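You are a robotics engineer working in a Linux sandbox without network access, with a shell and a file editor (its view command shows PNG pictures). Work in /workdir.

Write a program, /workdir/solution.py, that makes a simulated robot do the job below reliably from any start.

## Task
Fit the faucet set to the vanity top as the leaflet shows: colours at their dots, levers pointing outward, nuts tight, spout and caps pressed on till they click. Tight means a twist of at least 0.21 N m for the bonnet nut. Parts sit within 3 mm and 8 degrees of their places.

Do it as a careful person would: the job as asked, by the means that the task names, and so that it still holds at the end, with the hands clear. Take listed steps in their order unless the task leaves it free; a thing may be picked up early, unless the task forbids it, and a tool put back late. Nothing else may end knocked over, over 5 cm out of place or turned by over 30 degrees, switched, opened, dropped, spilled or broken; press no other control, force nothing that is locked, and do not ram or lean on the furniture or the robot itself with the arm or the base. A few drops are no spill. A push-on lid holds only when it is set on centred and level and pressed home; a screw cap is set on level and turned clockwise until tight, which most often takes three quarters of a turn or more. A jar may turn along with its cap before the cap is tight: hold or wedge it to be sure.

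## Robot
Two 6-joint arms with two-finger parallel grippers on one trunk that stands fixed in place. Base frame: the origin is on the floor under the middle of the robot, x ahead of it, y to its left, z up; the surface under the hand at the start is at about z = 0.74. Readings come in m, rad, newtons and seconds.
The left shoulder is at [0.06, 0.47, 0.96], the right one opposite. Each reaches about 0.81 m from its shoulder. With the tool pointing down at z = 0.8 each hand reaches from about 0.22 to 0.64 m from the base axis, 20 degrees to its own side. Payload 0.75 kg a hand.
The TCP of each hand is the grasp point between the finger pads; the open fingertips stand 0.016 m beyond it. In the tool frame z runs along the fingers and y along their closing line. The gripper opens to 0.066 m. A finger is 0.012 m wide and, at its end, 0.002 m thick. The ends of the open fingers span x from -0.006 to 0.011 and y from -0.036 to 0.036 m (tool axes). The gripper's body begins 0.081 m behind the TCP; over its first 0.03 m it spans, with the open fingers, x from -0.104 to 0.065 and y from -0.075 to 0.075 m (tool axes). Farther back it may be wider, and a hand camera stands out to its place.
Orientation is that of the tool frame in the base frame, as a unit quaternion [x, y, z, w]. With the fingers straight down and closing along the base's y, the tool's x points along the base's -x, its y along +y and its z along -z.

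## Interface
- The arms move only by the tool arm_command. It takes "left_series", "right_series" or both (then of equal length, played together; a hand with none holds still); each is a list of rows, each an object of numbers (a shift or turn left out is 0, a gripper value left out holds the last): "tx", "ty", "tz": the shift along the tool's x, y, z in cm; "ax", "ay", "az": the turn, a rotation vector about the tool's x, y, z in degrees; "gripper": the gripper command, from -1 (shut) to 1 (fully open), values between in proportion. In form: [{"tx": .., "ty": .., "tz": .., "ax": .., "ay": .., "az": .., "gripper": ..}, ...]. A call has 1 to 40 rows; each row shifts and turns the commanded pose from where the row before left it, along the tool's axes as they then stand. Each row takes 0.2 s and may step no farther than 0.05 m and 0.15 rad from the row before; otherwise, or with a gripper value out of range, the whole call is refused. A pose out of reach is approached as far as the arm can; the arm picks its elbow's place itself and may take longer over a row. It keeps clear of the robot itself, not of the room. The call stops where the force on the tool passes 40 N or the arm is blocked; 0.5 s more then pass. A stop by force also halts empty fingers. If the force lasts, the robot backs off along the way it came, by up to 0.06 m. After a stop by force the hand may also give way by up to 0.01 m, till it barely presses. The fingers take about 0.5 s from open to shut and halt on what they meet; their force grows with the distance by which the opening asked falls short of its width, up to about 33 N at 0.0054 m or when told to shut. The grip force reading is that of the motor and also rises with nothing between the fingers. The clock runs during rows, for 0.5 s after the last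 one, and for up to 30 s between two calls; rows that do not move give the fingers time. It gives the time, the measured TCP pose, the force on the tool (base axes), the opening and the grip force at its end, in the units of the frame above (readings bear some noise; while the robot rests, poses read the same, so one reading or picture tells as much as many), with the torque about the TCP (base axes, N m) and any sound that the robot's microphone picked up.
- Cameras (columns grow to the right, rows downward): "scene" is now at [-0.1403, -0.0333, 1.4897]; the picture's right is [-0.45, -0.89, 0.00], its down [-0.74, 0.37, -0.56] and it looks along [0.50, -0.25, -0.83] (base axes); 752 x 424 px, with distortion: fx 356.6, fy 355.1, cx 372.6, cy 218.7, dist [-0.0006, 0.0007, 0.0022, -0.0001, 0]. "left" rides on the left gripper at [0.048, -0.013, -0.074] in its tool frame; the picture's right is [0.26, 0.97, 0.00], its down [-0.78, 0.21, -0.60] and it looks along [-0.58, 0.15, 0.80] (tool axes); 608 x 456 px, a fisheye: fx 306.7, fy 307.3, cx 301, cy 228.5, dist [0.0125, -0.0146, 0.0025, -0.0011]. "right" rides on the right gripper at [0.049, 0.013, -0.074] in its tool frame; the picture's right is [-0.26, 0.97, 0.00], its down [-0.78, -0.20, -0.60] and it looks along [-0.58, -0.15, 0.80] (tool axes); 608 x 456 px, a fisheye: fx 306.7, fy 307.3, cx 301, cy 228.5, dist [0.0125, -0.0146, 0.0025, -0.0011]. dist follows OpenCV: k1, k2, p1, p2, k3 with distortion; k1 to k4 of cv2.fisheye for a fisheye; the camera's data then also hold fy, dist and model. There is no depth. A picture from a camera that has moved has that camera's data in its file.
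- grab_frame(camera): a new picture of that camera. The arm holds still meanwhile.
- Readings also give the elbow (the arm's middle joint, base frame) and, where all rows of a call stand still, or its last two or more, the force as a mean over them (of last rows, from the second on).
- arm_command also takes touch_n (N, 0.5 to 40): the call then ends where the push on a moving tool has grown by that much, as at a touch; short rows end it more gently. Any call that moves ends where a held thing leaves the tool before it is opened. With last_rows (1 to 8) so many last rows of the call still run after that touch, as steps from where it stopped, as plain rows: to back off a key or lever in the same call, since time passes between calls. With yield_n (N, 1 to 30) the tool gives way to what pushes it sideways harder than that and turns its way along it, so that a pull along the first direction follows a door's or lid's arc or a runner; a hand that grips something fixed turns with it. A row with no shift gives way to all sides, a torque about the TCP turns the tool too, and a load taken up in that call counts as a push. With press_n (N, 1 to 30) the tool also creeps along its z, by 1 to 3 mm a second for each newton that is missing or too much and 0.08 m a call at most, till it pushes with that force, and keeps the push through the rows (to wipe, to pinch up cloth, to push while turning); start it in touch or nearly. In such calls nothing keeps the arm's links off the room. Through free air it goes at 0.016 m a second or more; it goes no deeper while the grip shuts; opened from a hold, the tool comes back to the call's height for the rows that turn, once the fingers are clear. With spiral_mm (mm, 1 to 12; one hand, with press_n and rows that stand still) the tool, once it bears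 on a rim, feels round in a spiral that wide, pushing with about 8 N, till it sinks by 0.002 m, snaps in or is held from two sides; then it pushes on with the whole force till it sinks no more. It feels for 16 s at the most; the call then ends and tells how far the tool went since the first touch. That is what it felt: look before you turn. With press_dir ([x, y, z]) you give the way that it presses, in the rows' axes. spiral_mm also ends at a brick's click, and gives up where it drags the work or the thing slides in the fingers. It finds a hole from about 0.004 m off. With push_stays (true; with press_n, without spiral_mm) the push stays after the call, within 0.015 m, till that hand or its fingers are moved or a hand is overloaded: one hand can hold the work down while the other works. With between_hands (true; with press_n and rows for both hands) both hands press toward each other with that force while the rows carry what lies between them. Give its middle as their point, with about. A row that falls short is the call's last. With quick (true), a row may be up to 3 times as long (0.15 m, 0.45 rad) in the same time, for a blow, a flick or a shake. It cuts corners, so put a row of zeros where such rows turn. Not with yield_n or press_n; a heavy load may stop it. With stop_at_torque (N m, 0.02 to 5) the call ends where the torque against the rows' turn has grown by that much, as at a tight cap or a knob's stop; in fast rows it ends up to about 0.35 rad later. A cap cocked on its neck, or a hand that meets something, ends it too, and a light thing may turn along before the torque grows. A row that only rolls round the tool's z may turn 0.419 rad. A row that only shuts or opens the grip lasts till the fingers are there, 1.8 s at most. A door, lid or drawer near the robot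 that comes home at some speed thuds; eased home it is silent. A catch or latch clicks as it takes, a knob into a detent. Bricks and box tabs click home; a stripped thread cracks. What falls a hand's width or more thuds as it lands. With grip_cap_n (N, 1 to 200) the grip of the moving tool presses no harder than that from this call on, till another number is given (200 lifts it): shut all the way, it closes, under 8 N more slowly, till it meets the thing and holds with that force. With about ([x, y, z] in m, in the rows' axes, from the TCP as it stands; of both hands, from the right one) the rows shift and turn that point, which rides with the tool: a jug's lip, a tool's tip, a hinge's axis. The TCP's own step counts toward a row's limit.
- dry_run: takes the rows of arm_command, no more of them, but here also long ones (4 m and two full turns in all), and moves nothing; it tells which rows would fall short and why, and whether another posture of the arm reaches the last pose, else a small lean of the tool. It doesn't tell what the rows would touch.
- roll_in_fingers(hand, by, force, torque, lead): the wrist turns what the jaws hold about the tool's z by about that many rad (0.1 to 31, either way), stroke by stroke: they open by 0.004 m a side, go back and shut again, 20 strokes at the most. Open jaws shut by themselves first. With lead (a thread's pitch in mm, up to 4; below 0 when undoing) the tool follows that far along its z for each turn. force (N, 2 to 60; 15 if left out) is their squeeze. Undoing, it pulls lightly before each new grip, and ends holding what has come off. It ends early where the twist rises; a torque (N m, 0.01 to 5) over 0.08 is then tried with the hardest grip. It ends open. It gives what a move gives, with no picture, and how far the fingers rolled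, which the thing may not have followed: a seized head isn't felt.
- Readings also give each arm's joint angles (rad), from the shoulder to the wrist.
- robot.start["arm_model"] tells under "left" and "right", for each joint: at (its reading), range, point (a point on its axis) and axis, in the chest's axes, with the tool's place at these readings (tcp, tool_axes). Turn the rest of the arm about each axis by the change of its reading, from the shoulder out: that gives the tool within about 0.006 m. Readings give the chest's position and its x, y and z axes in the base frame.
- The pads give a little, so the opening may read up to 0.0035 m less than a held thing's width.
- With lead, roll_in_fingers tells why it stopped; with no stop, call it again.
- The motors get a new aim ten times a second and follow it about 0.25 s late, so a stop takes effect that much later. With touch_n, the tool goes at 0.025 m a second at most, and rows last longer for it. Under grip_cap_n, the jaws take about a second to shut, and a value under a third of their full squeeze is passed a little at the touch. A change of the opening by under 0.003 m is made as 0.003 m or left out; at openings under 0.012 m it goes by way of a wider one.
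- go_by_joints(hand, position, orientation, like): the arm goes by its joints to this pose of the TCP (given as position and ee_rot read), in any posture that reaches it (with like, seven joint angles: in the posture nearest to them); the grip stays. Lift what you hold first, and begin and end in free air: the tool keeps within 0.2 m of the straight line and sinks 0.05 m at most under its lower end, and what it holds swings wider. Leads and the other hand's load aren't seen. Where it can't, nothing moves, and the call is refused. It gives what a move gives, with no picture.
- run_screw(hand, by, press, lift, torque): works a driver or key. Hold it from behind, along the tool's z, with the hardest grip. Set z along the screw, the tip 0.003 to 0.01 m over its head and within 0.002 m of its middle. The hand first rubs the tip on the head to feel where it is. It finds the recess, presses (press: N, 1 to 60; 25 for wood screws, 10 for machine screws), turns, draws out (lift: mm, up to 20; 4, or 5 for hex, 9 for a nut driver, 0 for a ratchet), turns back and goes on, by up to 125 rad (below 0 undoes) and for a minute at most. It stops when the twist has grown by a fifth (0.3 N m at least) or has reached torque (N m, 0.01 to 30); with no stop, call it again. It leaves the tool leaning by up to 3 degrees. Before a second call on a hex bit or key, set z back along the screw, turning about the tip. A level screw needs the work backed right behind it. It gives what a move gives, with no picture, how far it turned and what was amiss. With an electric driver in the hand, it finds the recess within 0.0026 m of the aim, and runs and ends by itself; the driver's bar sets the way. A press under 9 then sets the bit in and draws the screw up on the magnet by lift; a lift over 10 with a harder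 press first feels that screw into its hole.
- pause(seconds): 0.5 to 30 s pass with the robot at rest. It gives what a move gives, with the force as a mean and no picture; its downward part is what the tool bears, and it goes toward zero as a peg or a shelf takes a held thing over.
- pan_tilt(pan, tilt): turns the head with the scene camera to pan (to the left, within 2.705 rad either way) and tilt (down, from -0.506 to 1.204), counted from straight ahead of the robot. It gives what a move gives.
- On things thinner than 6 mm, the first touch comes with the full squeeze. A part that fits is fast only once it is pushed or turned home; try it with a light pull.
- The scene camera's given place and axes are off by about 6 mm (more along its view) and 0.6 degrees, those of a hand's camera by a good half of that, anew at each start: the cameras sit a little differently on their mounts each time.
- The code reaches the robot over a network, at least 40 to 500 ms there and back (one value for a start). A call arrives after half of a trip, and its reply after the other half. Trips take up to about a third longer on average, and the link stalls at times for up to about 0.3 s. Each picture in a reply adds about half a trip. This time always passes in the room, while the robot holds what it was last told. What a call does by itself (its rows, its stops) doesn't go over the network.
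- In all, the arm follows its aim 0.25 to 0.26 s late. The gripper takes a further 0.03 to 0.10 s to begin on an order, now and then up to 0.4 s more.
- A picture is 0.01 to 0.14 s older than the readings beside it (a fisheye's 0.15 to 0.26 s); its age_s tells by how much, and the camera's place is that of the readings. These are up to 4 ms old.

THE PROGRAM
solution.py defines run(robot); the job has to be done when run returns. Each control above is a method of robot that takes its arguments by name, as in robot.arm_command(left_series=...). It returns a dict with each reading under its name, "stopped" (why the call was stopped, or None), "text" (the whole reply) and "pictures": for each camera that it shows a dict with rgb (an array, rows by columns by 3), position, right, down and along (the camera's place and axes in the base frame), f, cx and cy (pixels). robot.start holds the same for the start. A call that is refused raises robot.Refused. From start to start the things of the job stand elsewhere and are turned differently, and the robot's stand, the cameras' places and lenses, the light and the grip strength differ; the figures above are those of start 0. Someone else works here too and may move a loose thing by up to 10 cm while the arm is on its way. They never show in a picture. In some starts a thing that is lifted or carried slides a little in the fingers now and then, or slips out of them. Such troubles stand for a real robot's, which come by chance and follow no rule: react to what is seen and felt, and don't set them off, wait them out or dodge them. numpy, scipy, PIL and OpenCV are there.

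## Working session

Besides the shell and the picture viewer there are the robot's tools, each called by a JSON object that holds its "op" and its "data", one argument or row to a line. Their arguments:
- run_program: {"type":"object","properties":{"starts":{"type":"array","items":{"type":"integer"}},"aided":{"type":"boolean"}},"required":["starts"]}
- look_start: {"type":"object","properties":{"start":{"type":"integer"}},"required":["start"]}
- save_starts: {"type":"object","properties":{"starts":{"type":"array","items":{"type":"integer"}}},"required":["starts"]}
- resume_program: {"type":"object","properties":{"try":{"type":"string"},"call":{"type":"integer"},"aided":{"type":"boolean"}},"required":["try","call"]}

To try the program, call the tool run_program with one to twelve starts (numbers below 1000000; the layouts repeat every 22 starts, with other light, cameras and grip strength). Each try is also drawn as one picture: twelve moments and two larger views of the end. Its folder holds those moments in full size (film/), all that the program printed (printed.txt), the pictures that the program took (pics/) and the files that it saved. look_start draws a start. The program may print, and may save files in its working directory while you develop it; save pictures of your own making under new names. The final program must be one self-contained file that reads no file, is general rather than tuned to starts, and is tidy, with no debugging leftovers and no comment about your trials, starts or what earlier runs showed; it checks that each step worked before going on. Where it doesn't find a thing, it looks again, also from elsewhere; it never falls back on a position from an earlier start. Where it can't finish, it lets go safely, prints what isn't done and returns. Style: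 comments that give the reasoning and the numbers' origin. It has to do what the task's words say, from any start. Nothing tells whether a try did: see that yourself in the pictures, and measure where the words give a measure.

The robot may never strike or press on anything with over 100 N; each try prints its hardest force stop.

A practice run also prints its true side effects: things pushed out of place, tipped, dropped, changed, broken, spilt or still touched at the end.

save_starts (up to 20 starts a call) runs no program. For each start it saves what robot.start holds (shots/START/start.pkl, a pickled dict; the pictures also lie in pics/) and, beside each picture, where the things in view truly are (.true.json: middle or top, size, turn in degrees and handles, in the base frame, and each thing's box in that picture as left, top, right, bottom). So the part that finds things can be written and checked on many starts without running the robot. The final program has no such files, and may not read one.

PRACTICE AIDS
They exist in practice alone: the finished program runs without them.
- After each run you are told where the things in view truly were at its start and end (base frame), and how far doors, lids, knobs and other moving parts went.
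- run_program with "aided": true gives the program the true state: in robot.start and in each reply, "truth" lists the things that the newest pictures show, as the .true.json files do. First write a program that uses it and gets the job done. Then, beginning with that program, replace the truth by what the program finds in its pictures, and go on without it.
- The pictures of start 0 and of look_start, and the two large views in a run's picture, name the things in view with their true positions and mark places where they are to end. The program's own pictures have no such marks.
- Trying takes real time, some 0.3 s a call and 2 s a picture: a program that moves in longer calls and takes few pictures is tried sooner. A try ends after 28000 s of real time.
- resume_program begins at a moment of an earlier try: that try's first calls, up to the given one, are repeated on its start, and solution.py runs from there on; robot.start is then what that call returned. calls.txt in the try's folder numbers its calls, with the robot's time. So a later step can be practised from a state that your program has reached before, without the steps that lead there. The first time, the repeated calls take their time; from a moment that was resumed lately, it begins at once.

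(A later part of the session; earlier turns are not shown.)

```bash
cd /workdir && cat src/f_room.py src/g_world.py
```

```text
# ---------------------------------------------------------------- room to move

def filled(corners, spacing):
    """Points on the lines between all corners of a convex body."""
    return np.concatenate([np.linspace(a, b, int(norm(a - b) / spacing) + 2)
                           for a, b in itertools.combinations(corners, 2)])


# The hand behind its fingers: the fingers' rail, the camera, the housing opposite it, the wrist.
HAND_BODY = [filled(box(*spans), 18 * MM) for spans in (
    ((-20, 20), (-75, 75), (-81, -111)), ((35, 65), (-28, 28), (-76, -105)),
    ((-104, -30), (-32, 32), (-100, -145)), ((-35, 35), (-35, 35), (-111, -240)))]
FINGER_POINTS = np.r_[filled(np.r_[FINGER_BLADE, [(-6 * MM, 3 * MM, 6 * MM)]], 8 * MM), FINGER_ROOT]


def hand_bodies(opening):
    return HAND_BODY + fingers(FINGER_POINTS, opening)


def hand_points(opening):
    return np.concatenate(hand_bodies(opening))


class Terrain:
    """A map of how high things stand on and round the table."""
    CELL, CORNER, SIZE = 2 * MM, np.array([-0.2, -1.1]), (600, 900)

    def __init__(self, bodies):
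        slices = []
        for points in bodies:
            levels = np.linspace(points[:, 2].min(), points[:, 2].max(), 16)
            slices += [(top, points[points[:, 2] >= foot - 1e-9]) for foot, top in zip(levels, levels[1:])]
        self.heights = np.full(self.SIZE, TABLE, np.float32)
        for top, points in sorted(slices, key=lambda piece: piece[0]):
            cv2.fillConvexPoly(self.heights, cv2.convexHull(np.int32(np.c_[self.cells(points)[::-1]])), top)
        self.widened = {0: self.heights}

    def cells(self, points):
        cells = np.clip((points[..., :2] - self.CORNER) / self.CELL + 0.5, 0, np.subtract(self.SIZE, 1))
        return cells[..., 0].astype(int), cells[..., 1].astype(int)

    def height(self, points, margin=0):
        """The greatest height within the margin round each point."""
        if margin not in self.widened:
            size = 2 * round(margin / self.CELL) + 1
            brush = cv2.getStructuringElement(cv2.MORPH_ELLIPSE, (size, size))
            self.widened[margin] = cv2.dilate(self.heights, brush)
        return self.widened[margin][self.cells(points)]

    def headroom(self, points, margin):
        return (points[:, 2] - self.height(points, margin)).min()
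# ---------------------------------------------------------------- where things are

class Thing:
    def __init__(self, kind, pose, sunk=-1.0):
        self.kind, self.pose, self.sunk, self.fitted = kind, pose, sunk, False

    @property
    def shape(self):
        return Exposed(self.kind.shape, self.sunk)

    def nudge(self, twist):
        self.pose = self.pose.nudged(twist)


class Belief:
    """A Kalman filter over the errors of both arms and the poses of the things. Each sighting
    tells where a thing is and, at the same time, how far the arm is from where it reads."""
    # What no calibration removes: the encoders' ticks, as they show at the camera.
    JITTER = spread(0.25 * MM, 0.3 * MM, 0.07 * DEG, 0.07 * DEG)

    def __init__(self):
        self.spans, self.covariance = {}, np.zeros((0, 0))

    def doubt(self, owner, covariance):
        """Enters an arm or thing anew, forgetting how well it was known."""
        if owner not in self.spans:
            self.spans[owner] = slice(len(self.covariance), len(self.covariance) + len(covariance))
            self.covariance = np.pad(self.covariance, (0, len(covariance)))
        span = self.spans[owner]
        self.covariance[span] = self.covariance[:, span] = 0
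        self.covariance[span, span] = covariance

    def expect(self, view, thing):
        """How the thing's apparent twist depends on the state, and its covariance."""
        arm, tiny = view.arm, 1e-6
        cameras = [Chain(*arm.build, arm.errors + step).pose(view.q) @ arm.mount
                   for step in np.eye(len(arm.errors)) * tiny]
        cameras += [view.pose.nudged(step) for step in np.eye(6) * tiny]
        shifts = np.transpose([thing.pose.twist_to(view.pose @ c.inv @ thing.pose) for c in cameras]) / tiny
        slopes = np.zeros((6, len(self.covariance)))
        slopes[:, self.spans[arm]], slopes[:, self.spans[thing]] = shifts[:, :-6], np.eye(6)
        return slopes, slopes @ self.covariance @ slopes.T + shifts[:, -6:] @ self.JITTER @ shifts[:, -6:].T

    def learn(self, thing, match, slopes, doubt):
        """Takes in a match that was fitted with that doubt round the thing's pose."""
        gain = self.covariance @ slopes.T @ np.linalg.inv(doubt)
        change = gain @ thing.pose.twist_to(match.pose)
        remains = np.linalg.inv(np.linalg.inv(doubt) + match.information)
        self.covariance -= gain @ (doubt - remains) @ gain.T
        self.covariance = (self.covariance + self.covariance.T) / 2
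        for owner, span in self.spans.items():
            owner.nudge(change[span])


def dots_in(view, channel):
    """Where round spots of a primary colour on white lie, if they are at the deck's height."""
    rgb = view.rgb.astype(np.float32)
    strong = rgb[..., channel] > 1.45 * np.delete(rgb, channel, 2).max(2) * (1 if channel == 0 else 0.85) + 5
    count, _, stats, centres = cv2.connectedComponentsWithStats((strong & (view.clear > 0)).astype(np.uint8))
    found = []
    for area, centre in zip(stats[1:, cv2.CC_STAT_AREA], centres[1:]):
        place = view.on_level(centre, DECK)
        rim = disc(8, 16)[0]
        if area > 15 and 0.4 < area / (cv2.contourArea(view.project(place + rim).astype(np.float32)) + 1) < 1.8:
            around = view.sample(rgb, view.project(place + 2 * rim)).min(1)
            if np.median(around) > 2 * view.sample(rgb, centre).min():
                found.append(place)
    return found


def colours_of(rgb, cloth):
    """Sorts pixels, given relative to the deck's white, by value and by red and blue over green."""
    value, red, blue = rgb.max(-1), rgb[..., 0] / rgb[..., 1], rgb[..., 2] / rgb[..., 1]
    like_cloth = np.hypot(red - cloth[0] / cloth[1], blue - cloth[2] / cloth[1]) < 0.1
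    plain = (np.hypot(red - 1, blue - 1.03) < 0.17) & ~like_cloth
    tests = ((CLOTH, like_cloth), (BLACK, (value < 0.2) | plain & (value < 0.42)),
             (GREY, plain & (value > 0.33) & (value < 0.85)), (WHITE, plain & (value > 0.7)),
             (WOOD, (abs(red - 1.2) < 0.12) & (abs(blue - 0.74) < 0.11)), (BRASS, (abs(red - 1.25) < 0.25) & (blue < 0.63)),
             (RED, (red > 1.7) & (value > 0.2)), (BLUE, (blue > 1.55) & (value > 0.25)))
    return sum(test.astype(np.uint8) * np.uint8(colour) for colour, test in tests)


class Mosaic:
    """How far several views agree on a colour, at any height above a patch of ground."""
    STEP = 3 * MM

    def __init__(self, views, low, high):
        xs, ys = np.meshgrid(*(np.arange(a, b, self.STEP) for a, b in zip(low[:2], high)), indexing='ij')
        self.views, self.ground, self.layers = views, np.dstack([xs, ys, xs * 0 + TABLE]), {}

    def share(self, colour, level):
        if level not in self.layers:
            pixels = [view.project(self.ground + Z * level * self.STEP) for view in self.views]
            shown = np.array([view.shows(p) & (unit(view.pose.p - self.ground)[..., 2] > 0.55)
                              for view, p in zip(self.views, pixels)])
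            seen = [view.sample(view.colours, p, cv2.INTER_NEAREST) for view, p in zip(self.views, pixels)]
            self.layers[level] = seen * shown, shown.sum(0)
        seen, count = self.layers[level]
        return np.float32((seen & colour > 0).sum(0) / (count + 0.3))

    def likely(self, kind, postures, free, count):
        """The poses whose colours fit the kind best."""
        scores = []
        for posture in postures:
            score = 1
            for colour, points in kind.looks:
                cells = np.round(posture(points) / self.STEP).astype(int)
                share = self.share(colour, round(cells[:, 2].mean()))
                score = score * np.mean([np.roll(share, -cell[:2], (0, 1)) for cell in cells], 0)
            scores.append(score ** (1 / len(kind.looks)))
        best, which = np.max(scores, 0), np.argmax(scores, 0)
        peaks = np.argwhere((best == cv2.dilate(best, np.ones((9, 9)))) & (best > 0.2) & free)
        found = []
        for peak in sorted(map(tuple, peaks), key=lambda peak: -best[peak]):
            pose = postures[which[peak]].shifted(self.ground[peak])
            if len(found) < count and all(norm(pose.p - other.p) > 12 * MM for other, _ in found):
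                found.append((pose, best[peak]))
        return found


def seek(view, shape, pose, doubt, reach):
    """Fits a shape that may lie as far as the reach beside the line of sight to its pose."""
    sight = pose.p - view.pose.p
    across = unit(np.cross(sight, view.pose.R[:, 0]))
    shifts = grid(reach, max(norm(sight) / view.focal[0], reach / 25), across, np.cross(unit(sight), across))
    return view.fit(shape, view.slide(shape, pose, shifts), doubt, pose)


class Scene:
    """The vanity and the parts, as far as they have been seen."""

    def __init__(self, arms):
        self.arms, self.belief, self.vanity, self.parts = arms, Belief(), None, []
        self.furniture, self.whites, self.cloths = [STAND], {}, {}

    def find_vanity(self, views):
        """Finds the vanity by its two dots and calibrates both arms on it."""
        pairs = [(view, red, blue) for view in views for red in dots_in(view, 0) for blue in dots_in(view, 2)]
        pairs.sort(key=lambda pair: abs(norm(pair[1] - pair[2]) - norm(DOTS[0] - DOTS[1])))
        for first, red, blue in pairs[:8]:
            self.red_side = int(red[1] < blue[1])
            R = turn(Z * heading(np.cross(blue - red if self.red_side else red - blue, Z)))
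            self.vanity = Thing(Kind('vanity', VANITY, []), Pose((red + blue) / 2 - R @ DOTS.mean(0), R))
            self.reopen(spread(0.03, 1e-6, yaw=0.1))
            if self.sight_vanity(first):
                break
        else:
            raise Trouble('the vanity was not found')
        views = sorted(views, key=lambda view: norm(view.pose.p - first.pose.p))
        missed = [view for view in views[1:] if not self.sight_vanity(view)]
        for view in missed:
            self.sight_vanity(view)
        # The first corrections are too large to be linear, so the filter starts over from there.
        # From now on the vanity stays put: all other poses are relative to it.
        self.reopen(spread(1e-6, 1e-6))
        used = [view.arm for view in views if self.sight_vanity(view)]
        if min(used.count(arm) for arm in self.arms) < 2:
            raise Trouble('the vanity was seen too seldom')

    def reopen(self, vanity_doubt):
        self.belief.doubt(self.vanity, vanity_doubt)
        for arm in self.arms:
            self.belief.doubt(arm, ARM_DOUBT)

    def exposed(self, thing):
        """The thing's shape, less what the vanity's fittings hide of it."""
        others = [other for other in [self.vanity] + [part for part in self.parts if part.fitted] if other is not thing]
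        return Exposed(thing.kind.shape, thing.sunk, [(other.kind.shape, thing.pose.inv @ other.pose) for other in others])

    def sight_vanity(self, view):
        vanity, shape = self.vanity, self.exposed(self.vanity)
        slopes, doubt = self.belief.expect(view, vanity)
        unsure = np.sqrt(doubt[0, 0] + doubt[1, 1])
        match = view.fit(shape, vanity.pose, doubt)
        if match.score < 0.65 and match.seen > 0.2 and unsure > 2 * MM:
            shifts = [dot - vanity.pose(DOTS[side]) for channel, side in ((0, self.red_side), (2, 1 - self.red_side))
                      for dot in dots_in(view, channel)]
            for shift in [np.zeros(3)] + [shift for shift in shifts if norm(shift) < 4 * unsure]:
                rough = view.fit(Group(*DECK_MARKS), vanity.pose.shifted(shift), doubt, vanity.pose,
                                 (25, 18, 12, 8, 5))
                match = max(match, view.fit(shape, rough.pose, doubt, vanity.pose), key=lambda m: m.score)
        trace('vanity', view, vanity, match)
        if match.score < 0.55 or match.seen < 0.2:
            return False
        self.belief.learn(vanity, match, slopes, doubt)
        return True

    def terrain(self, without=(), more=()):
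        bodies = [*more] + [self.vanity.pose(points) for points in (*RIMS, BASIN)]
        bodies += [self.vanity.pose(shape.hull() + place) for shape, place in VANITY.members if isinstance(shape, Lathe)]
        return Terrain(bodies + self.furniture + [part.pose(part.kind.points) for part in self.parts if part not in without])

    def learn_colours(self, views):
        """Each camera has its own cast: takes white from the deck, and the table's colour beside it."""
        def commonest(arm, points):
            pixels = [(view, view.project(self.vanity.pose(points))) for view in views if view.arm is arm]
            samples = np.concatenate([v.sample(v.rgb, p)[v.shows(p)] for v, p in pixels]) + 2.0
            alike = norm(unit(samples)[:, None] - unit(samples)) < 0.025
            return np.median(samples[alike[alike.sum(1).argmax()]], 0)

        self.whites = {arm: commonest(arm, box((-200, -100, 30), (-180, -50, 50, 180), [0])) for arm in self.arms}
        rim = self.vanity.pose(np.linspace(CORNERS, np.roll(CORNERS, -1, 0), 20, axis=1).reshape(-1, 3))
        for view in views:
            cv2.fillPoly(view.clear, [np.int32(view.project(rim))], 0)
        beside = box(range(-220, 0, 30), (-500, -420, -340, 340, 420, 500), [-85])
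        self.cloths = {arm: commonest(arm, beside) / self.whites[arm] for arm in self.arms}

    def find_leaflet(self, views):
        """The leaflet stands behind the vanity, where the hands have to keep clear of it."""
        edges, shifts, found = Wire(*map(line, SHEET, np.roll(SHEET, 1, 0), [12] * 4)), grid(0.13, 5 * MM), []
        for yaw in np.arange(-24, 25, 3) * DEG:
            pose = self.vanity.pose @ Pose((0.22, 0, TABLE - DECK), turn(Z * yaw))
            scores = np.divide(*np.sum([view.tally(edges, pose, shifts) for view in views], 0))
            found.append((scores.max(), pose.shifted(shifts[scores.argmax()])))
        score, pose = max(found, key=lambda pair: pair[0])
        trace('leaflet', score * 100, self.vanity.pose.inv(pose.p) * 1000, heading(pose.R[:, 0]) / DEG)
        self.furniture.append(pose(filled(LEAFLET, 0.03)))

    def prepare(self, view):
        view.colours = colours_of(np.float32((view.rgb + 2.0) / self.whites[view.arm]), self.cloths[view.arm])

    @staticmethod
    def witnesses(views, thing):
        """The views that show the thing, the nearest first."""
        points = thing.pose(thing.kind.points)
        shares = {view: view.shows(view.project(points)).mean() for view in views}
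        return sorted((view for view in views if shares[view] > 0.45),
                      key=lambda view: norm(view.pose.p - thing.pose.p) / shares[view])

    def support(self, views, thing):
        """How well the edges in the best views bear out that the thing is about there."""
        doubt = spread(4 * MM, 1 * MM, yaw=1e-5 if thing.kind.round else 4 * DEG)
        reaches = (12, 8, 5, 3, 2) if thing.kind.holds else None
        scores = [(view.fit(thing.shape, thing.pose, doubt, reaches=reaches) if reaches else
                   seek(view, thing.shape, thing.pose, doubt, 5 * MM)).score for view in self.witnesses(views, thing)[:3]]
        return np.mean(sorted(scores)[-2:]) if scores else 0.0

    def unsettle(self, thing, level=4 * MM, height=0.5 * MM, tilt=0.7 * DEG, yaw=4 * DEG):
        self.belief.doubt(thing, spread(level, height, tilt, 1e-5 if thing.kind.round else yaw))

    def sight(self, view, thing, least=0.45):
        """Corrects the thing's pose, and the arm's, by a view; tells whether the view shows it."""
        slopes, doubt = self.belief.expect(view, thing)
        unsure = np.sqrt(doubt[0, 0] + doubt[1, 1])
        if thing.kind.holds:
            match = view.fit(thing.shape, thing.pose, doubt, reaches=(12, 8, 5, 3, 2)[3 * int(unsure < 3 * MM):])
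        else:
            match = seek(view, thing.shape, thing.pose, doubt, 2 * unsure)
        twist = thing.pose.twist_to(match.pose)
        trace('sight', view, thing, match)
        if match.score < least or match.seen < 0.5 or twist @ np.linalg.solve(doubt, twist) > 5 ** 2:
            return False
        self.belief.learn(thing, match, slopes, doubt)
        return True

    def enter(self, views, thing):
        self.unsettle(thing)
        for view in self.witnesses(views, thing)[:3]:
            self.sight(view, thing, 0.4)
        self.parts.append(thing)
        return thing

    def colour_share(self, views, thing):
        colour, points = thing.kind.looks[0]
        shares = [np.mean(view.sample(view.colours, view.project(thing.pose(points)), cv2.INTER_NEAREST) & colour > 0)
                  for view in self.witnesses(views, thing)]
        return np.mean(shares) if shares else 0.0

    def find_parts(self, views):
        for view in views:
            self.prepare(view)
        mosaic = Mosaic(views, self.vanity.pose.p - (0.3, 0.6, 0), self.vanity.pose.p + (0.3, 0.6, 0))
        for kind, count in ((BOARD, 1), (BLOCK, 1), (CAPS[0], 1), (CAPS[1], 1), (NUT, 2), (RING, 3), (BELL, 2),
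                            (STOPPER, 1), (SLEEVE, 1)):
            postures = [Pose(R=turn(Z * yaw * DEG)) for yaw in range(0, 1 if kind.round else 360, 5)]
            free = self.terrain().height(mosaic.ground, 8 * MM) < TABLE + MM
            things = [(Thing(kind, pose), score) for pose, score in mosaic.likely(kind, postures, free, count + 5)]
            rated = sorted(((score, self.support(views, thing), thing) for thing, score in things),
                           key=lambda rating: -rating[0] * rating[1] ** 2)
            trace('hunt', kind, rated)
            for _, support, thing in rated[:count]:
                if support > 0.45:
                    self.enter(views, thing)
                    for content, seat in kind.holds:
                        self.enter(views, Thing(content, thing.pose @ seat, kind.top - seat.p[2] - 0.1 * MM))
```

```bash
cd /workdir && cat src/k_plan.py src/m_job.py
```

```text
# ---------------------------------------------------------------- planning

def cloud_of(arm):
    """Points of the hand and of what it holds."""
    points = hand_points(arm.opening)
    return points if arm.load is None else np.r_[points, arm.held(arm.load.kind.points)]


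def ascent(arm, start, level):
    """Joint angles from a posture up to a level, as plumb as the arm's reach allows."""
    pose, path = arm.chain.pose(start), [start]
    inward, rise = unit((arm.shoulder - pose.p) * [1, 1, 0]), max(level - pose.p[2], 0)
    for step in np.diff(np.linspace(0, rise, int(np.ceil(rise / 0.025)) + 1)):
        pose = pose.shifted(Z * step)
        for _ in range(30):
            q = arm.reach(pose, 0.03, path[-1])
            if q is not None:
                break
            pose = pose.shifted(inward * 4 * MM)
        else:
            return path
        path.append(q)
    return path


def route(arm, goal, terrain):
    """The lowest way up, across and down to the goal that clears everything."""
    cloud, end = cloud_of(arm), arm.reach(goal)
    if end is None:
        raise Trouble(f'the {arm.side} hand cannot reach')
    for level in np.arange(TABLE + 0.05, TABLE + 0.45, 0.03):
        up, down = ascent(arm, arm.q, level), ascent(arm, end, level)
        across = arm.sweep(up[-1], down[-1])
        if all(terrain.headroom(arm.chain.pose(q)(cloud), 20 * MM) > 18 * MM for q in [up[-1]] + across):
            return up[1:] + across + down[-2::-1]
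    raise Trouble(f'the {arm.side} hand finds no free way')


def strain(arm, q):
    """What a posture costs: a nearly straight elbow or wrist steers badly."""
    return (3 * max(0, 0.9 - q[2] + arm.chain.crook) ** 2 + 6 * max(0, 0.6 - abs(q[4])) ** 2
            + 0.3 * q[3] ** 2 + 0.06 * q[5] ** 2)


def rate(arm, hand, cloud, terrain, rise):
    """The cost of having the hand there and drawing it straight up; infinite if it can't be."""
    if hand.axis[2] > -0.3 or abs(hand.R[2, 1]) > 0.5:   # the fingers point down and close about level
        return np.inf
    low, high = (arm.reach(hand.shifted(Z * height), 0.04) for height in (-5 * MM, rise))
    if low is None or high is None or max(abs(low[3]), abs(high[3])) > 1.4 or low[4] * high[4] < 0:
        return np.inf
    points = hand(cloud)
    if terrain.headroom(points, 2 * MM) < 0:
        return np.inf
    return strain(arm, high) + sum(cost for margin, cost in ((4 * MM, 2), (8 * MM, 0.7), (20 * MM, 0.2))
                                   if terrain.headroom(points, margin) < 0)


class Stop:
    """A pose in which a part rests, or is held aloft for the other hand, and how far it has to
    rise from there to be clear."""

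    def __init__(self, pose, clear=0.0, aloft=False):
        self.pose, self.clear, self.aloft = pose, clear, aloft


class Carry:
    """A way to take a part to a stop: the arm, its grip and grasp, and the part's pose at the end."""

    def __init__(self, cost=np.inf, arm=None, grip=None, grasp=None, stop=None, end=None):
        self.cost, self.arm, self.grip, self.grasp, self.stop, self.end = cost, arm, grip, grasp, stop, end


TURNS = [Pose(R=turn(Z * yaw * DEG)) for yaw in range(0, 360, 15)]


def best_turn(arm, kind, grip, grasp, stop, terrain):
    """The cost of the grasp at the stop and, as a round part may be turned at will, the best turn."""
    cloud, turns = hand_points(grip.gape), TURNS if kind.round else TURNS[:1]
    costs = [rate(arm, stop.pose @ way @ grasp, cloud, terrain, max(stop.clear, 15 * MM) + 22 * MM) for way in turns]
    best = turns[np.argmin(costs)]
    tilt = np.arccos(min(-(stop.pose @ best @ grasp).axis[2], 1))
    return min(costs) + tilt ** 2 + 0.25 * tilt, best


def takings(arm, kind, grips, start, terrain):
    """The ways to take a part: cost, grip and grasp. What the hand holds already stays as it is."""
    if arm.load:
        return [(0.0, arm.grip, arm.held.inv)]
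    ways = []
    for grip in grips:
        for grasp in grip.grasps(kind):
            cost, way = best_turn(arm, kind, grip, grasp, start, terrain)
            if cost < np.inf:
                ways.append((cost, grip, way @ grasp))
    return ways


def carries(arm, kind, ways, stop, terrain):
    """Those of the ways that also do at the stop, the best first."""
    found = []
    for taking, grip, grasp in ways:
        setting, way = best_turn(arm, kind, grip, grasp, stop, terrain)
        if setting < np.inf:
            found.append(Carry(taking + setting, arm, grip, grasp, stop, stop.pose @ way))
    return sorted(found, key=lambda carry: carry.cost)


def plan_strokes(arm, nut, terrain):
    """The hand's poses, 5 degrees apart, through the longest clockwise stroke round a nut.
    The farther away the nut is, the more the hand has to be tilted."""
    cloud, best, merit = hand_points(NUT_GRIP.gape), [], 0
    for tilt in np.arange(0, 40, 4) * DEG:
        stroke = []
        for yaw in arm.bearing(nut) + np.arange(100, -101, -5) * DEG:
            hand = Pose(nut) @ NUT_GRIP.grasp(yaw, tilt) @ Pose(X * 2 * MM)   # the nut nearer the wrist's axis
            stroke = stroke + [hand] if rate(arm, hand, cloud, terrain, 14 * MM) < 1.2 else []
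            if len(stroke) / (1 + 8 * tilt) > merit:
                best, merit = stroke, len(stroke) / (1 + 8 * tilt)
    if len(best) < 5:
        raise Trouble('the hand has no room to turn the nut')
    return best


def viewpoint(arm, target, distance, yaw=0.0, tilt=0.0, lean=0.0):
    """A hand pose that has the target in the part of the picture beyond the fingertips; tilted
    further where the arm is too short."""
    bearing = arm.bearing(target)
    for more in np.arange(0, 80, 3) * DEG:
        R = turn(about_z(bearing)[:, 1] * -more) @ hand_axes(bearing + yaw, tilt, lean)
        pose = Pose(target - R @ (arm.mount.p + distance * unit([-0.25, 0, 1])), R)
        if arm.reach(pose, 0.12) is not None:
            return pose
    return None
# ---------------------------------------------------------------- the job

def in_hand_doubt(held, pad, sway):
    """How a part may sit otherwise than thought: the fingers centre it between them, but it can
    slide along them and sway about their closing line."""
    frame = held.inv @ Pose(pad)
    carry = block_diag(frame.R, frame.R)
    carry[:3, 3:] = np.cross(frame.p, frame.R.T).T
    return carry @ np.diag([1.5 * MM, 0.8 * MM, 1.5 * MM, 0.4 * DEG, sway, 0.7 * DEG]) ** 2 @ carry.T


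class Job:
    def __init__(self, robot):
        self.robot = robot
        self.right, self.left = self.arms = Arm(robot, 'right'), Arm(robot, 'left')
        self.scene = Scene(self.arms)

    # ---- getting about

    @staticmethod
    def rest_pose(arm):
        return Pose(arm.shoulder + (0.24, 0, 0.12), hand_axes(0))

    def travel(self, arm, goal):
        for other in self.arms:
            if other is not arm and other.load is None and norm(other.pose.p - self.rest_pose(other).p) > 0.05:
                other.follow(route(other, self.rest_pose(other), self.scene.terrain()))
        arm.follow(route(arm, goal, self.terrain(arm, arm.load)))

    def terrain(self, arm, part):
        """What stands in this arm's way: all but the part, and the other hand if it holds something."""
        return self.scene.terrain([part], [other.pose(body) for other in self.arms if other.load and other is not arm
                                           for body in hand_bodies(other.grip.gape)])

    # ---- looking

    def survey(self):
        views = []
        tours = {self.right: [(0.48, -0.15, 0.42, -20, 0, 0), (0.42, -0.25, 0.45, -35, 0, 0),
                              (0.47, -0.33, 0.40, 20, 5, -15), (0.42, -0.4, 0.42, 50, 0, 0)],
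                 self.left: [(0.3, 0, 0.36, 20, -15, 10), (0.38, -0.15, 0.42, -20, 0, 0), (0.42, -0.2, 0.45, 25, 0, 0)]}
        self.left.move(self.rest_pose(self.left), 0.17)
        for arm, tour in tours.items():
            snaps = []
            for x, y, distance, *angles in tour:
                goal = viewpoint(arm, np.array([x, y, TABLE]), distance, *np.multiply(angles, DEG))
                arm.follow(arm.sweep(arm.q, arm.reach(goal)))
                snaps.append(arm.snap())
            if arm is self.right:
                arm.follow(arm.sweep(arm.q, arm.reach(self.rest_pose(arm))))
            arm.find_mount(snaps)
            views += [HandView(arm, *snap) for snap in snaps]
        self.scene.find_vanity(views)
        tours = {self.left: [(-0.17, 0.24, 60, -24), (-0.24, 0.3, 30, -24), (-0.17, 0.36, 60, -24),
                             (-0.03, 0.42, 30, -24), (-0.03, 0.42, -30, -12)],
                 self.right: [(-0.03, -0.3, -60, -24), (-0.03, -0.24, -30, -24), (-0.17, -0.36, 0, -24),
                              (-0.17, -0.34, 60, -24), (-0.17, -0.44, 55, -24)]}
        for arm, tour in tours.items():
            for x, y, *angles in tour:
                target = self.scene.vanity.pose((x, y, TABLE - DECK))
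                self.travel(arm, viewpoint(arm, target, 0.35, *np.multiply(angles, DEG)))
                views.append(arm.look())
                self.scene.sight_vanity(views[-1])
        self.scene.learn_colours(views)
        self.scene.find_leaflet(views[:7])
        self.scene.find_parts(views)

    def look_in_hand(self, arm):
        """Measures how the part sits in the fingers. One view tells its tilt less well than the
        pose in which it was gripped, which therefore stands unless the part has plainly slid."""
        part, view = arm.load, arm.look()
        shape, pad = part.kind.shape, arm.grip.pad
        best = view.fit(shape, view.hand @ arm.held, in_hand_doubt(arm.held, pad, 0.4 * DEG), reaches=(5, 3, 2, 1.5, 1.2))
        doubt, bar = in_hand_doubt(arm.held, pad, 3 * DEG), best.score + 0.1
        shifts = grid(6 * MM, 0.6 * MM, view.hand.R[:, 0], view.hand.R[:, 2])
        for pivot in (0, 6, -6, 12, -12, 20, -20):
            pose = view.slide(shape, view.hand @ arm.held.turned(turn(Y * pivot * DEG), pad), shifts)
            match = view.fit(shape, pose, doubt, reaches=(5, 3, 2, 1.5, 1.2))
            if match.score > bar:
                best, bar = match, match.score + 0.03
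        trace('hand', view, part, best)
        if best.score < 0.35:
            raise Trouble(f'the {part.kind.name} is not seen in the hand')
        arm.held = view.hand.inv @ best.pose
        view.cover(best.pose(part.kind.points))
        self.scene.sight_vanity(view)

    # ---- carrying

    def spots(self, kind, arm, terrain):
        """Free level places on the table and the vanity's rim that suit this arm and the right one."""
        table = box(range(-260, 41, 30), [side * y for side in (1, -1) for y in range(270, 481, 30)], [-85])
        rim = np.r_[box(range(-190, -50, 30), (-150, 150), [0]), box([-199], range(-120, 121, 30), [0])]
        poses = [Pose(point, turn(Z * self.right.bearing(point))) for point in self.scene.vanity.pose(np.r_[table, rim])]
        poses.sort(key=lambda pose: sum((norm(pose.p - a.shoulder) - 0.45) ** 2 for a in (arm, self.right)))
        if kind in RELAYS:
            return [Stop(pose.shifted(Z * 0.11), aloft=True) for pose in poses if pose.p[2] < DECK - MM and pose.p[0] > 0.27][:6:2]
        free = [pose for pose in poses if terrain.height(pose(kind.points), 16 * MM).max() < pose.p[2] + MM
                and terrain.height(pose(1.3 * kind.points)).min() > pose.p[2] - MM]
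        return [Stop(pose) for pose in free[:16:2]]

    def plan(self, part, goal):
        """The next carry on the best way to the goal, which only the right arm reaches."""
        kind, terrain = part.kind, self.terrain(self.right, part)
        giving, taking = RELAYS.get(kind, [GRIPS[kind]] * 2)

        def last_carry(grips, start, terrain):
            return (carries(self.right, kind, takings(self.right, kind, grips, start, terrain), goal, terrain) + [Carry()])[0]

        start = Stop(part.pose, {LEVER: 20 * MM, SPOUT: 40 * MM}.get(kind, max(part.sunk, 0)))   # the pegs' heights
        best = last_carry(taking if self.left.load else GRIPS[kind], start, terrain)
        total = best.cost
        for arm in () if self.left.load or total < 2 else [self.left] if kind in RELAYS else self.arms:
            ways = takings(arm, kind, giving, start, terrain)
            for stop in self.spots(kind, arm, terrain):
                for first in carries(arm, kind, ways, stop, terrain)[:4 if stop.aloft else 1]:
                    if first.cost + 1.5 < total:
                        giver = [(first.end @ first.grasp)(body) for body in hand_bodies(first.grip.gape)]
                        then = self.scene.terrain([part], giver) if stop.aloft else terrain
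                        cost = first.cost + 1.5 + last_carry(taking, Stop(first.end), then).cost
                        best, total = (first, cost) if cost < total else (best, total)
        trace('plan', part, best, total)
        if total == np.inf:
            raise Trouble(f'no way was found to carry the {kind.name}')
        return best

    def pick(self, part, carry):
        arm, grip, handed = carry.arm, carry.grip, self.left.load is part
        above = Z * (min(part.kind.top - grip.point[2], 30 * MM) + 25 * MM)
        hover = part.pose.shifted(above) @ carry.grasp
        roomy = self.terrain(arm, part).headroom(hover(hand_points(OPEN)), 8 * MM) > 8 * MM
        arm.open(OPEN if roomy else grip.gape)
        self.travel(arm, hover)
        before, view = part.pose.p, arm.look()
        self.scene.unsettle(part, *(4 * MM, 4 * MM, 2 * DEG) * handed)
        for corners in fingers(FINGER_BLADE, self.left.opening) * handed:
            view.cover(self.left.pose(corners), 1)
        if not self.scene.sight(view, part, 0.35) or norm(part.pose.p - before) > 12 * MM:
            raise Trouble(f'the {part.kind.name} is not where it was')
        arm.open(grip.gape)
        arm.ease(part.pose @ carry.grasp, grip.pad)
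        held = arm.pose.inv @ part.pose
        if norm(held(grip.point) - grip.pad) > 4 * MM:
            raise Trouble(f'the fingers did not get down beside the {part.kind.name}')
        arm.shut(grip.force)
        trace('shut', arm, grip)
        if not -4 * MM < arm.opening - grip.width < 3 * MM:
            raise Trouble(f'the {part.kind.name} was missed')
        if handed:
            self.release(self.left)
            self.left.move(self.left.pose @ Pose(-Z * 50 * MM))
        # The fingers have centred the part and set it parallel to their faces.
        held = held.turned(swing(held.R @ grip.axis, held.R @ grip.axis * [1, 0, 1]), held(grip.point))
        arm.load, arm.grip, arm.held = part, grip, held.shifted(-Y * held(grip.point)[1])
        arm.move(arm.pose.shifted(Z * 35 * MM), 0.04)
        part.sunk = -1.0

    def poise(self, carry):
        """Brings the part's foot plumb over its place, just clear of it."""
        arm, above = carry.arm, carry.end.shifted(Z * (carry.stop.clear + 4 * MM))
        self.travel(arm, above.shifted(Z * 16 * MM) @ arm.held.inv)
        self.look_in_hand(arm)
        arm.ease(above @ arm.held.inv, arm.held.p)

    @staticmethod
    def lower(arm, place, gate, free):
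        """Lets the part down in short steps until it bears, which is when the push exceeds the free
        one. It is steered till it is in its gate. Gives its foot's height over its place."""
        for _ in range(40):
            off = place - arm.pose(arm.held.p)
            height = -off[2]
            trace('lower', arm, off)
            if arm.push() > free + 2.2 or height < -4 * MM:
                break
            step = np.clip(0.6 * min(height, abs(height - gate)), 2.5 * MM, 6 * MM)
            arm.inch(-Z * step, 0.7 * off * (height > gate - 4 * MM), arm.held.p)
        return height

    @staticmethod
    def release(arm):
        arm.load.pose, arm.load = arm.pose @ arm.held, None
        arm.relax()
        arm.open(arm.grip.gape)

    def fetch(self, part, goal):
        """Brings the part over its goal in the right hand, setting it down on the way if need be."""
        for _ in range(4):
            carry = self.plan(part, goal)
            self.pick(part, carry)
            self.poise(carry)
            arm = carry.arm
            if carry.stop is goal:
                return carry
            if carry.stop.aloft:
                part.pose = arm.pose @ arm.held
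            else:
                self.lower(arm, carry.end.p, 5 * MM, arm.push())
                self.release(arm)
                part.pose = Pose([*part.pose.p[:2], carry.end.p[2]], carry.end.R)
                self.withdraw(arm, part)
        raise Trouble(f'the {part.kind.name} could not be brought over')

    @staticmethod
    def withdraw(arm, part):
        arm.follow(ascent(arm, arm.q, part.pose(part.kind.points)[:, 2].max() + 35 * MM)[1:])

    # ---- fitting

    def grip_nut(self, arm, stroke):
        """Turns the open hand back to the start of the stroke and grips there."""
        now = np.argmin([norm(arm.pose.twist_to(hand)[3:]) for hand in stroke])
        back = [hand.shifted(Z * 12 * MM) for hand in stroke[now::-1]]
        arm.follow(arm.line(arm.pose, back[0], 0.05) + [arm.reach(hand) for hand in back])
        arm.ease(stroke[0], NUT_GRIP.pad)
        arm.shut(HARDEST)
        if abs(arm.opening - NUT_GRIP.width) > 4 * MM:
            raise Trouble('the bonnet nut was missed')

    def tighten(self, nut):
        arm, foot = self.right, nut.pose.p + Z * 2 * MM   # halfway down its thread
        stroke, snug, turned = plan_strokes(arm, foot, self.scene.terrain([nut])), False, 0
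        trace('strokes', len(stroke), np.arccos(-stroke[0].axis[2]) / DEG)
        while turned < 6 * 360:   # the thread has some three turns
            self.grip_nut(arm, stroke)
            start, held, twists = arm.pose, arm.pose.inv(foot), []
            # The fingers slip and wander off a tight nut, so the turn goes in short pieces, and
            # in very short ones from a fresh grip once the nut has met resistance.
            pieces = np.arange(1.5, 21, 1.5)[:, None] if snug else np.array_split(
                np.arange(1, len(stroke)) * 5, int(np.ceil(len(stroke) / 5 - 0.2)))
            aims = [arm.aim()]
            for angles in pieces:
                aims = aims[-1:] + [arm.chain.joints(start.turned(turn(-Z * angle * DEG), foot)) + BEARING
                                    for angle in angles]
                stopped = arm.drive(aims, stop_at_torque=1.0 if snug else 0.25)
                twists.append(arm.torque[2])
                wandered = norm((arm.pose(held) - foot)[:2]) > 3.5 * MM
                trace('turn', arm, foot - arm.pose(held))
                if stopped or wandered or (np.mean(twists[-3:]) > 0.38 if snug else twists[-1] > 0.22):
                    break
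            else:
                stopped = wandered = False
            turned += angles[-1]
            arm.relax()
            arm.open(NUT_GRIP.gape)
            # The wrist's own friction, 0.04 N m, is in the reading.
            if snug and np.convolve(twists, np.ones(3) / 3).max() > TIGHT + 0.1:
                return
            snug = bool(stopped or wandered or twists[-1] > 0.22)
        raise Trouble('the bonnet nut does not get tight')

    @staticmethod
    def wiggle(arm, place, radius, push):
        """Rubs the part round its place with a light push, until it sinks."""
        start, inward = arm.pose(arm.held.p), arm.bearing(place) + np.pi
        for angle in np.arange(6) * np.pi / 3:
            off = place + about_z(inward + angle)[:, 0] * radius - arm.pose(arm.held.p)
            arm.bear(np.clip(push - arm.push(), -2, 2), off, arm.held.p)
            trace('wiggle', arm, place - arm.pose(arm.held.p))
            if arm.pose(arm.held.p)[2] < start[2] - 2 * MM:
                break

    def set_on(self, carry):
        arm, place, fit = carry.arm, carry.end.p, FITS[carry.arm.load.kind]
        for attempt in range(3):
            if attempt:
                self.poise(carry)   # it may have slid in the fingers
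            free = arm.push()
            for radius in (0, 1.2 * MM, 2 * MM, 3 * MM):
                if radius:
                    self.wiggle(arm, place, radius, free + 3)
                if self.lower(arm, place, fit.gate - fit.rest, free) < 2.8 * MM:
                    return
        raise Trouble(f'the {arm.load.kind.name} does not go on')

    @staticmethod
    def press(arm):
        arm.shut(HARDEST)
        start = arm.pose(arm.grip.pad)
        for _ in range(16):
            trace('press', arm, start - arm.pose(arm.grip.pad))
            if re.search('snap|click', arm.heard):
                return
            if arm.push() < 26:   # push fits take 24 N at the most
                arm.bear(3, 0.7 * (start - arm.pose(arm.grip.pad)), arm.grip.pad)
        raise Trouble(f'the {arm.load.kind.name} did not click')

    def fit(self, kind, place, yaw=0.0):
        arm, fit = self.right, FITS[kind]
        home = self.scene.vanity.pose @ Pose(place + Z * fit.home, turn(Z * yaw))
        part = min((part for part in self.scene.parts if part.kind is kind and not part.fitted),
                   key=lambda part: norm(part.pose.p - home.p))
        carry = self.fetch(part, Stop(home.shifted(Z * (fit.rest - fit.home)), fit.clear - fit.rest))
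        arm.heard = ''
        self.set_on(carry)
        trace('down', self, part, carry.end)
        if kind in (*CAPS, SPOUT):
            self.press(arm)
        self.release(arm)
        part.pose, part.fitted = home, True
        if kind is NUT:
            self.tighten(part)
        self.withdraw(arm, part)
        trace('done', self, part, home)


STEPS = [(CARTRIDGES[0], VALVES[0]), (CARTRIDGES[1], VALVES[1]), (NUT, VALVES[0]), (NUT, VALVES[1]),
         (RING, VALVES[1]), (RING, VALVES[0]), (RING, SHANK), (SLEEVE, SHANK), (BELL, VALVES[0]), (BELL, VALVES[1]),
         (LEVER, VALVES[0], np.pi / 2), (LEVER, VALVES[1], -np.pi / 2), (CAPS[0], VALVES[0]), (CAPS[1], VALVES[1]),
         (STOPPER, DRAIN), (PIN, GUIDE), (SPOUT, SHANK, np.pi)]
```

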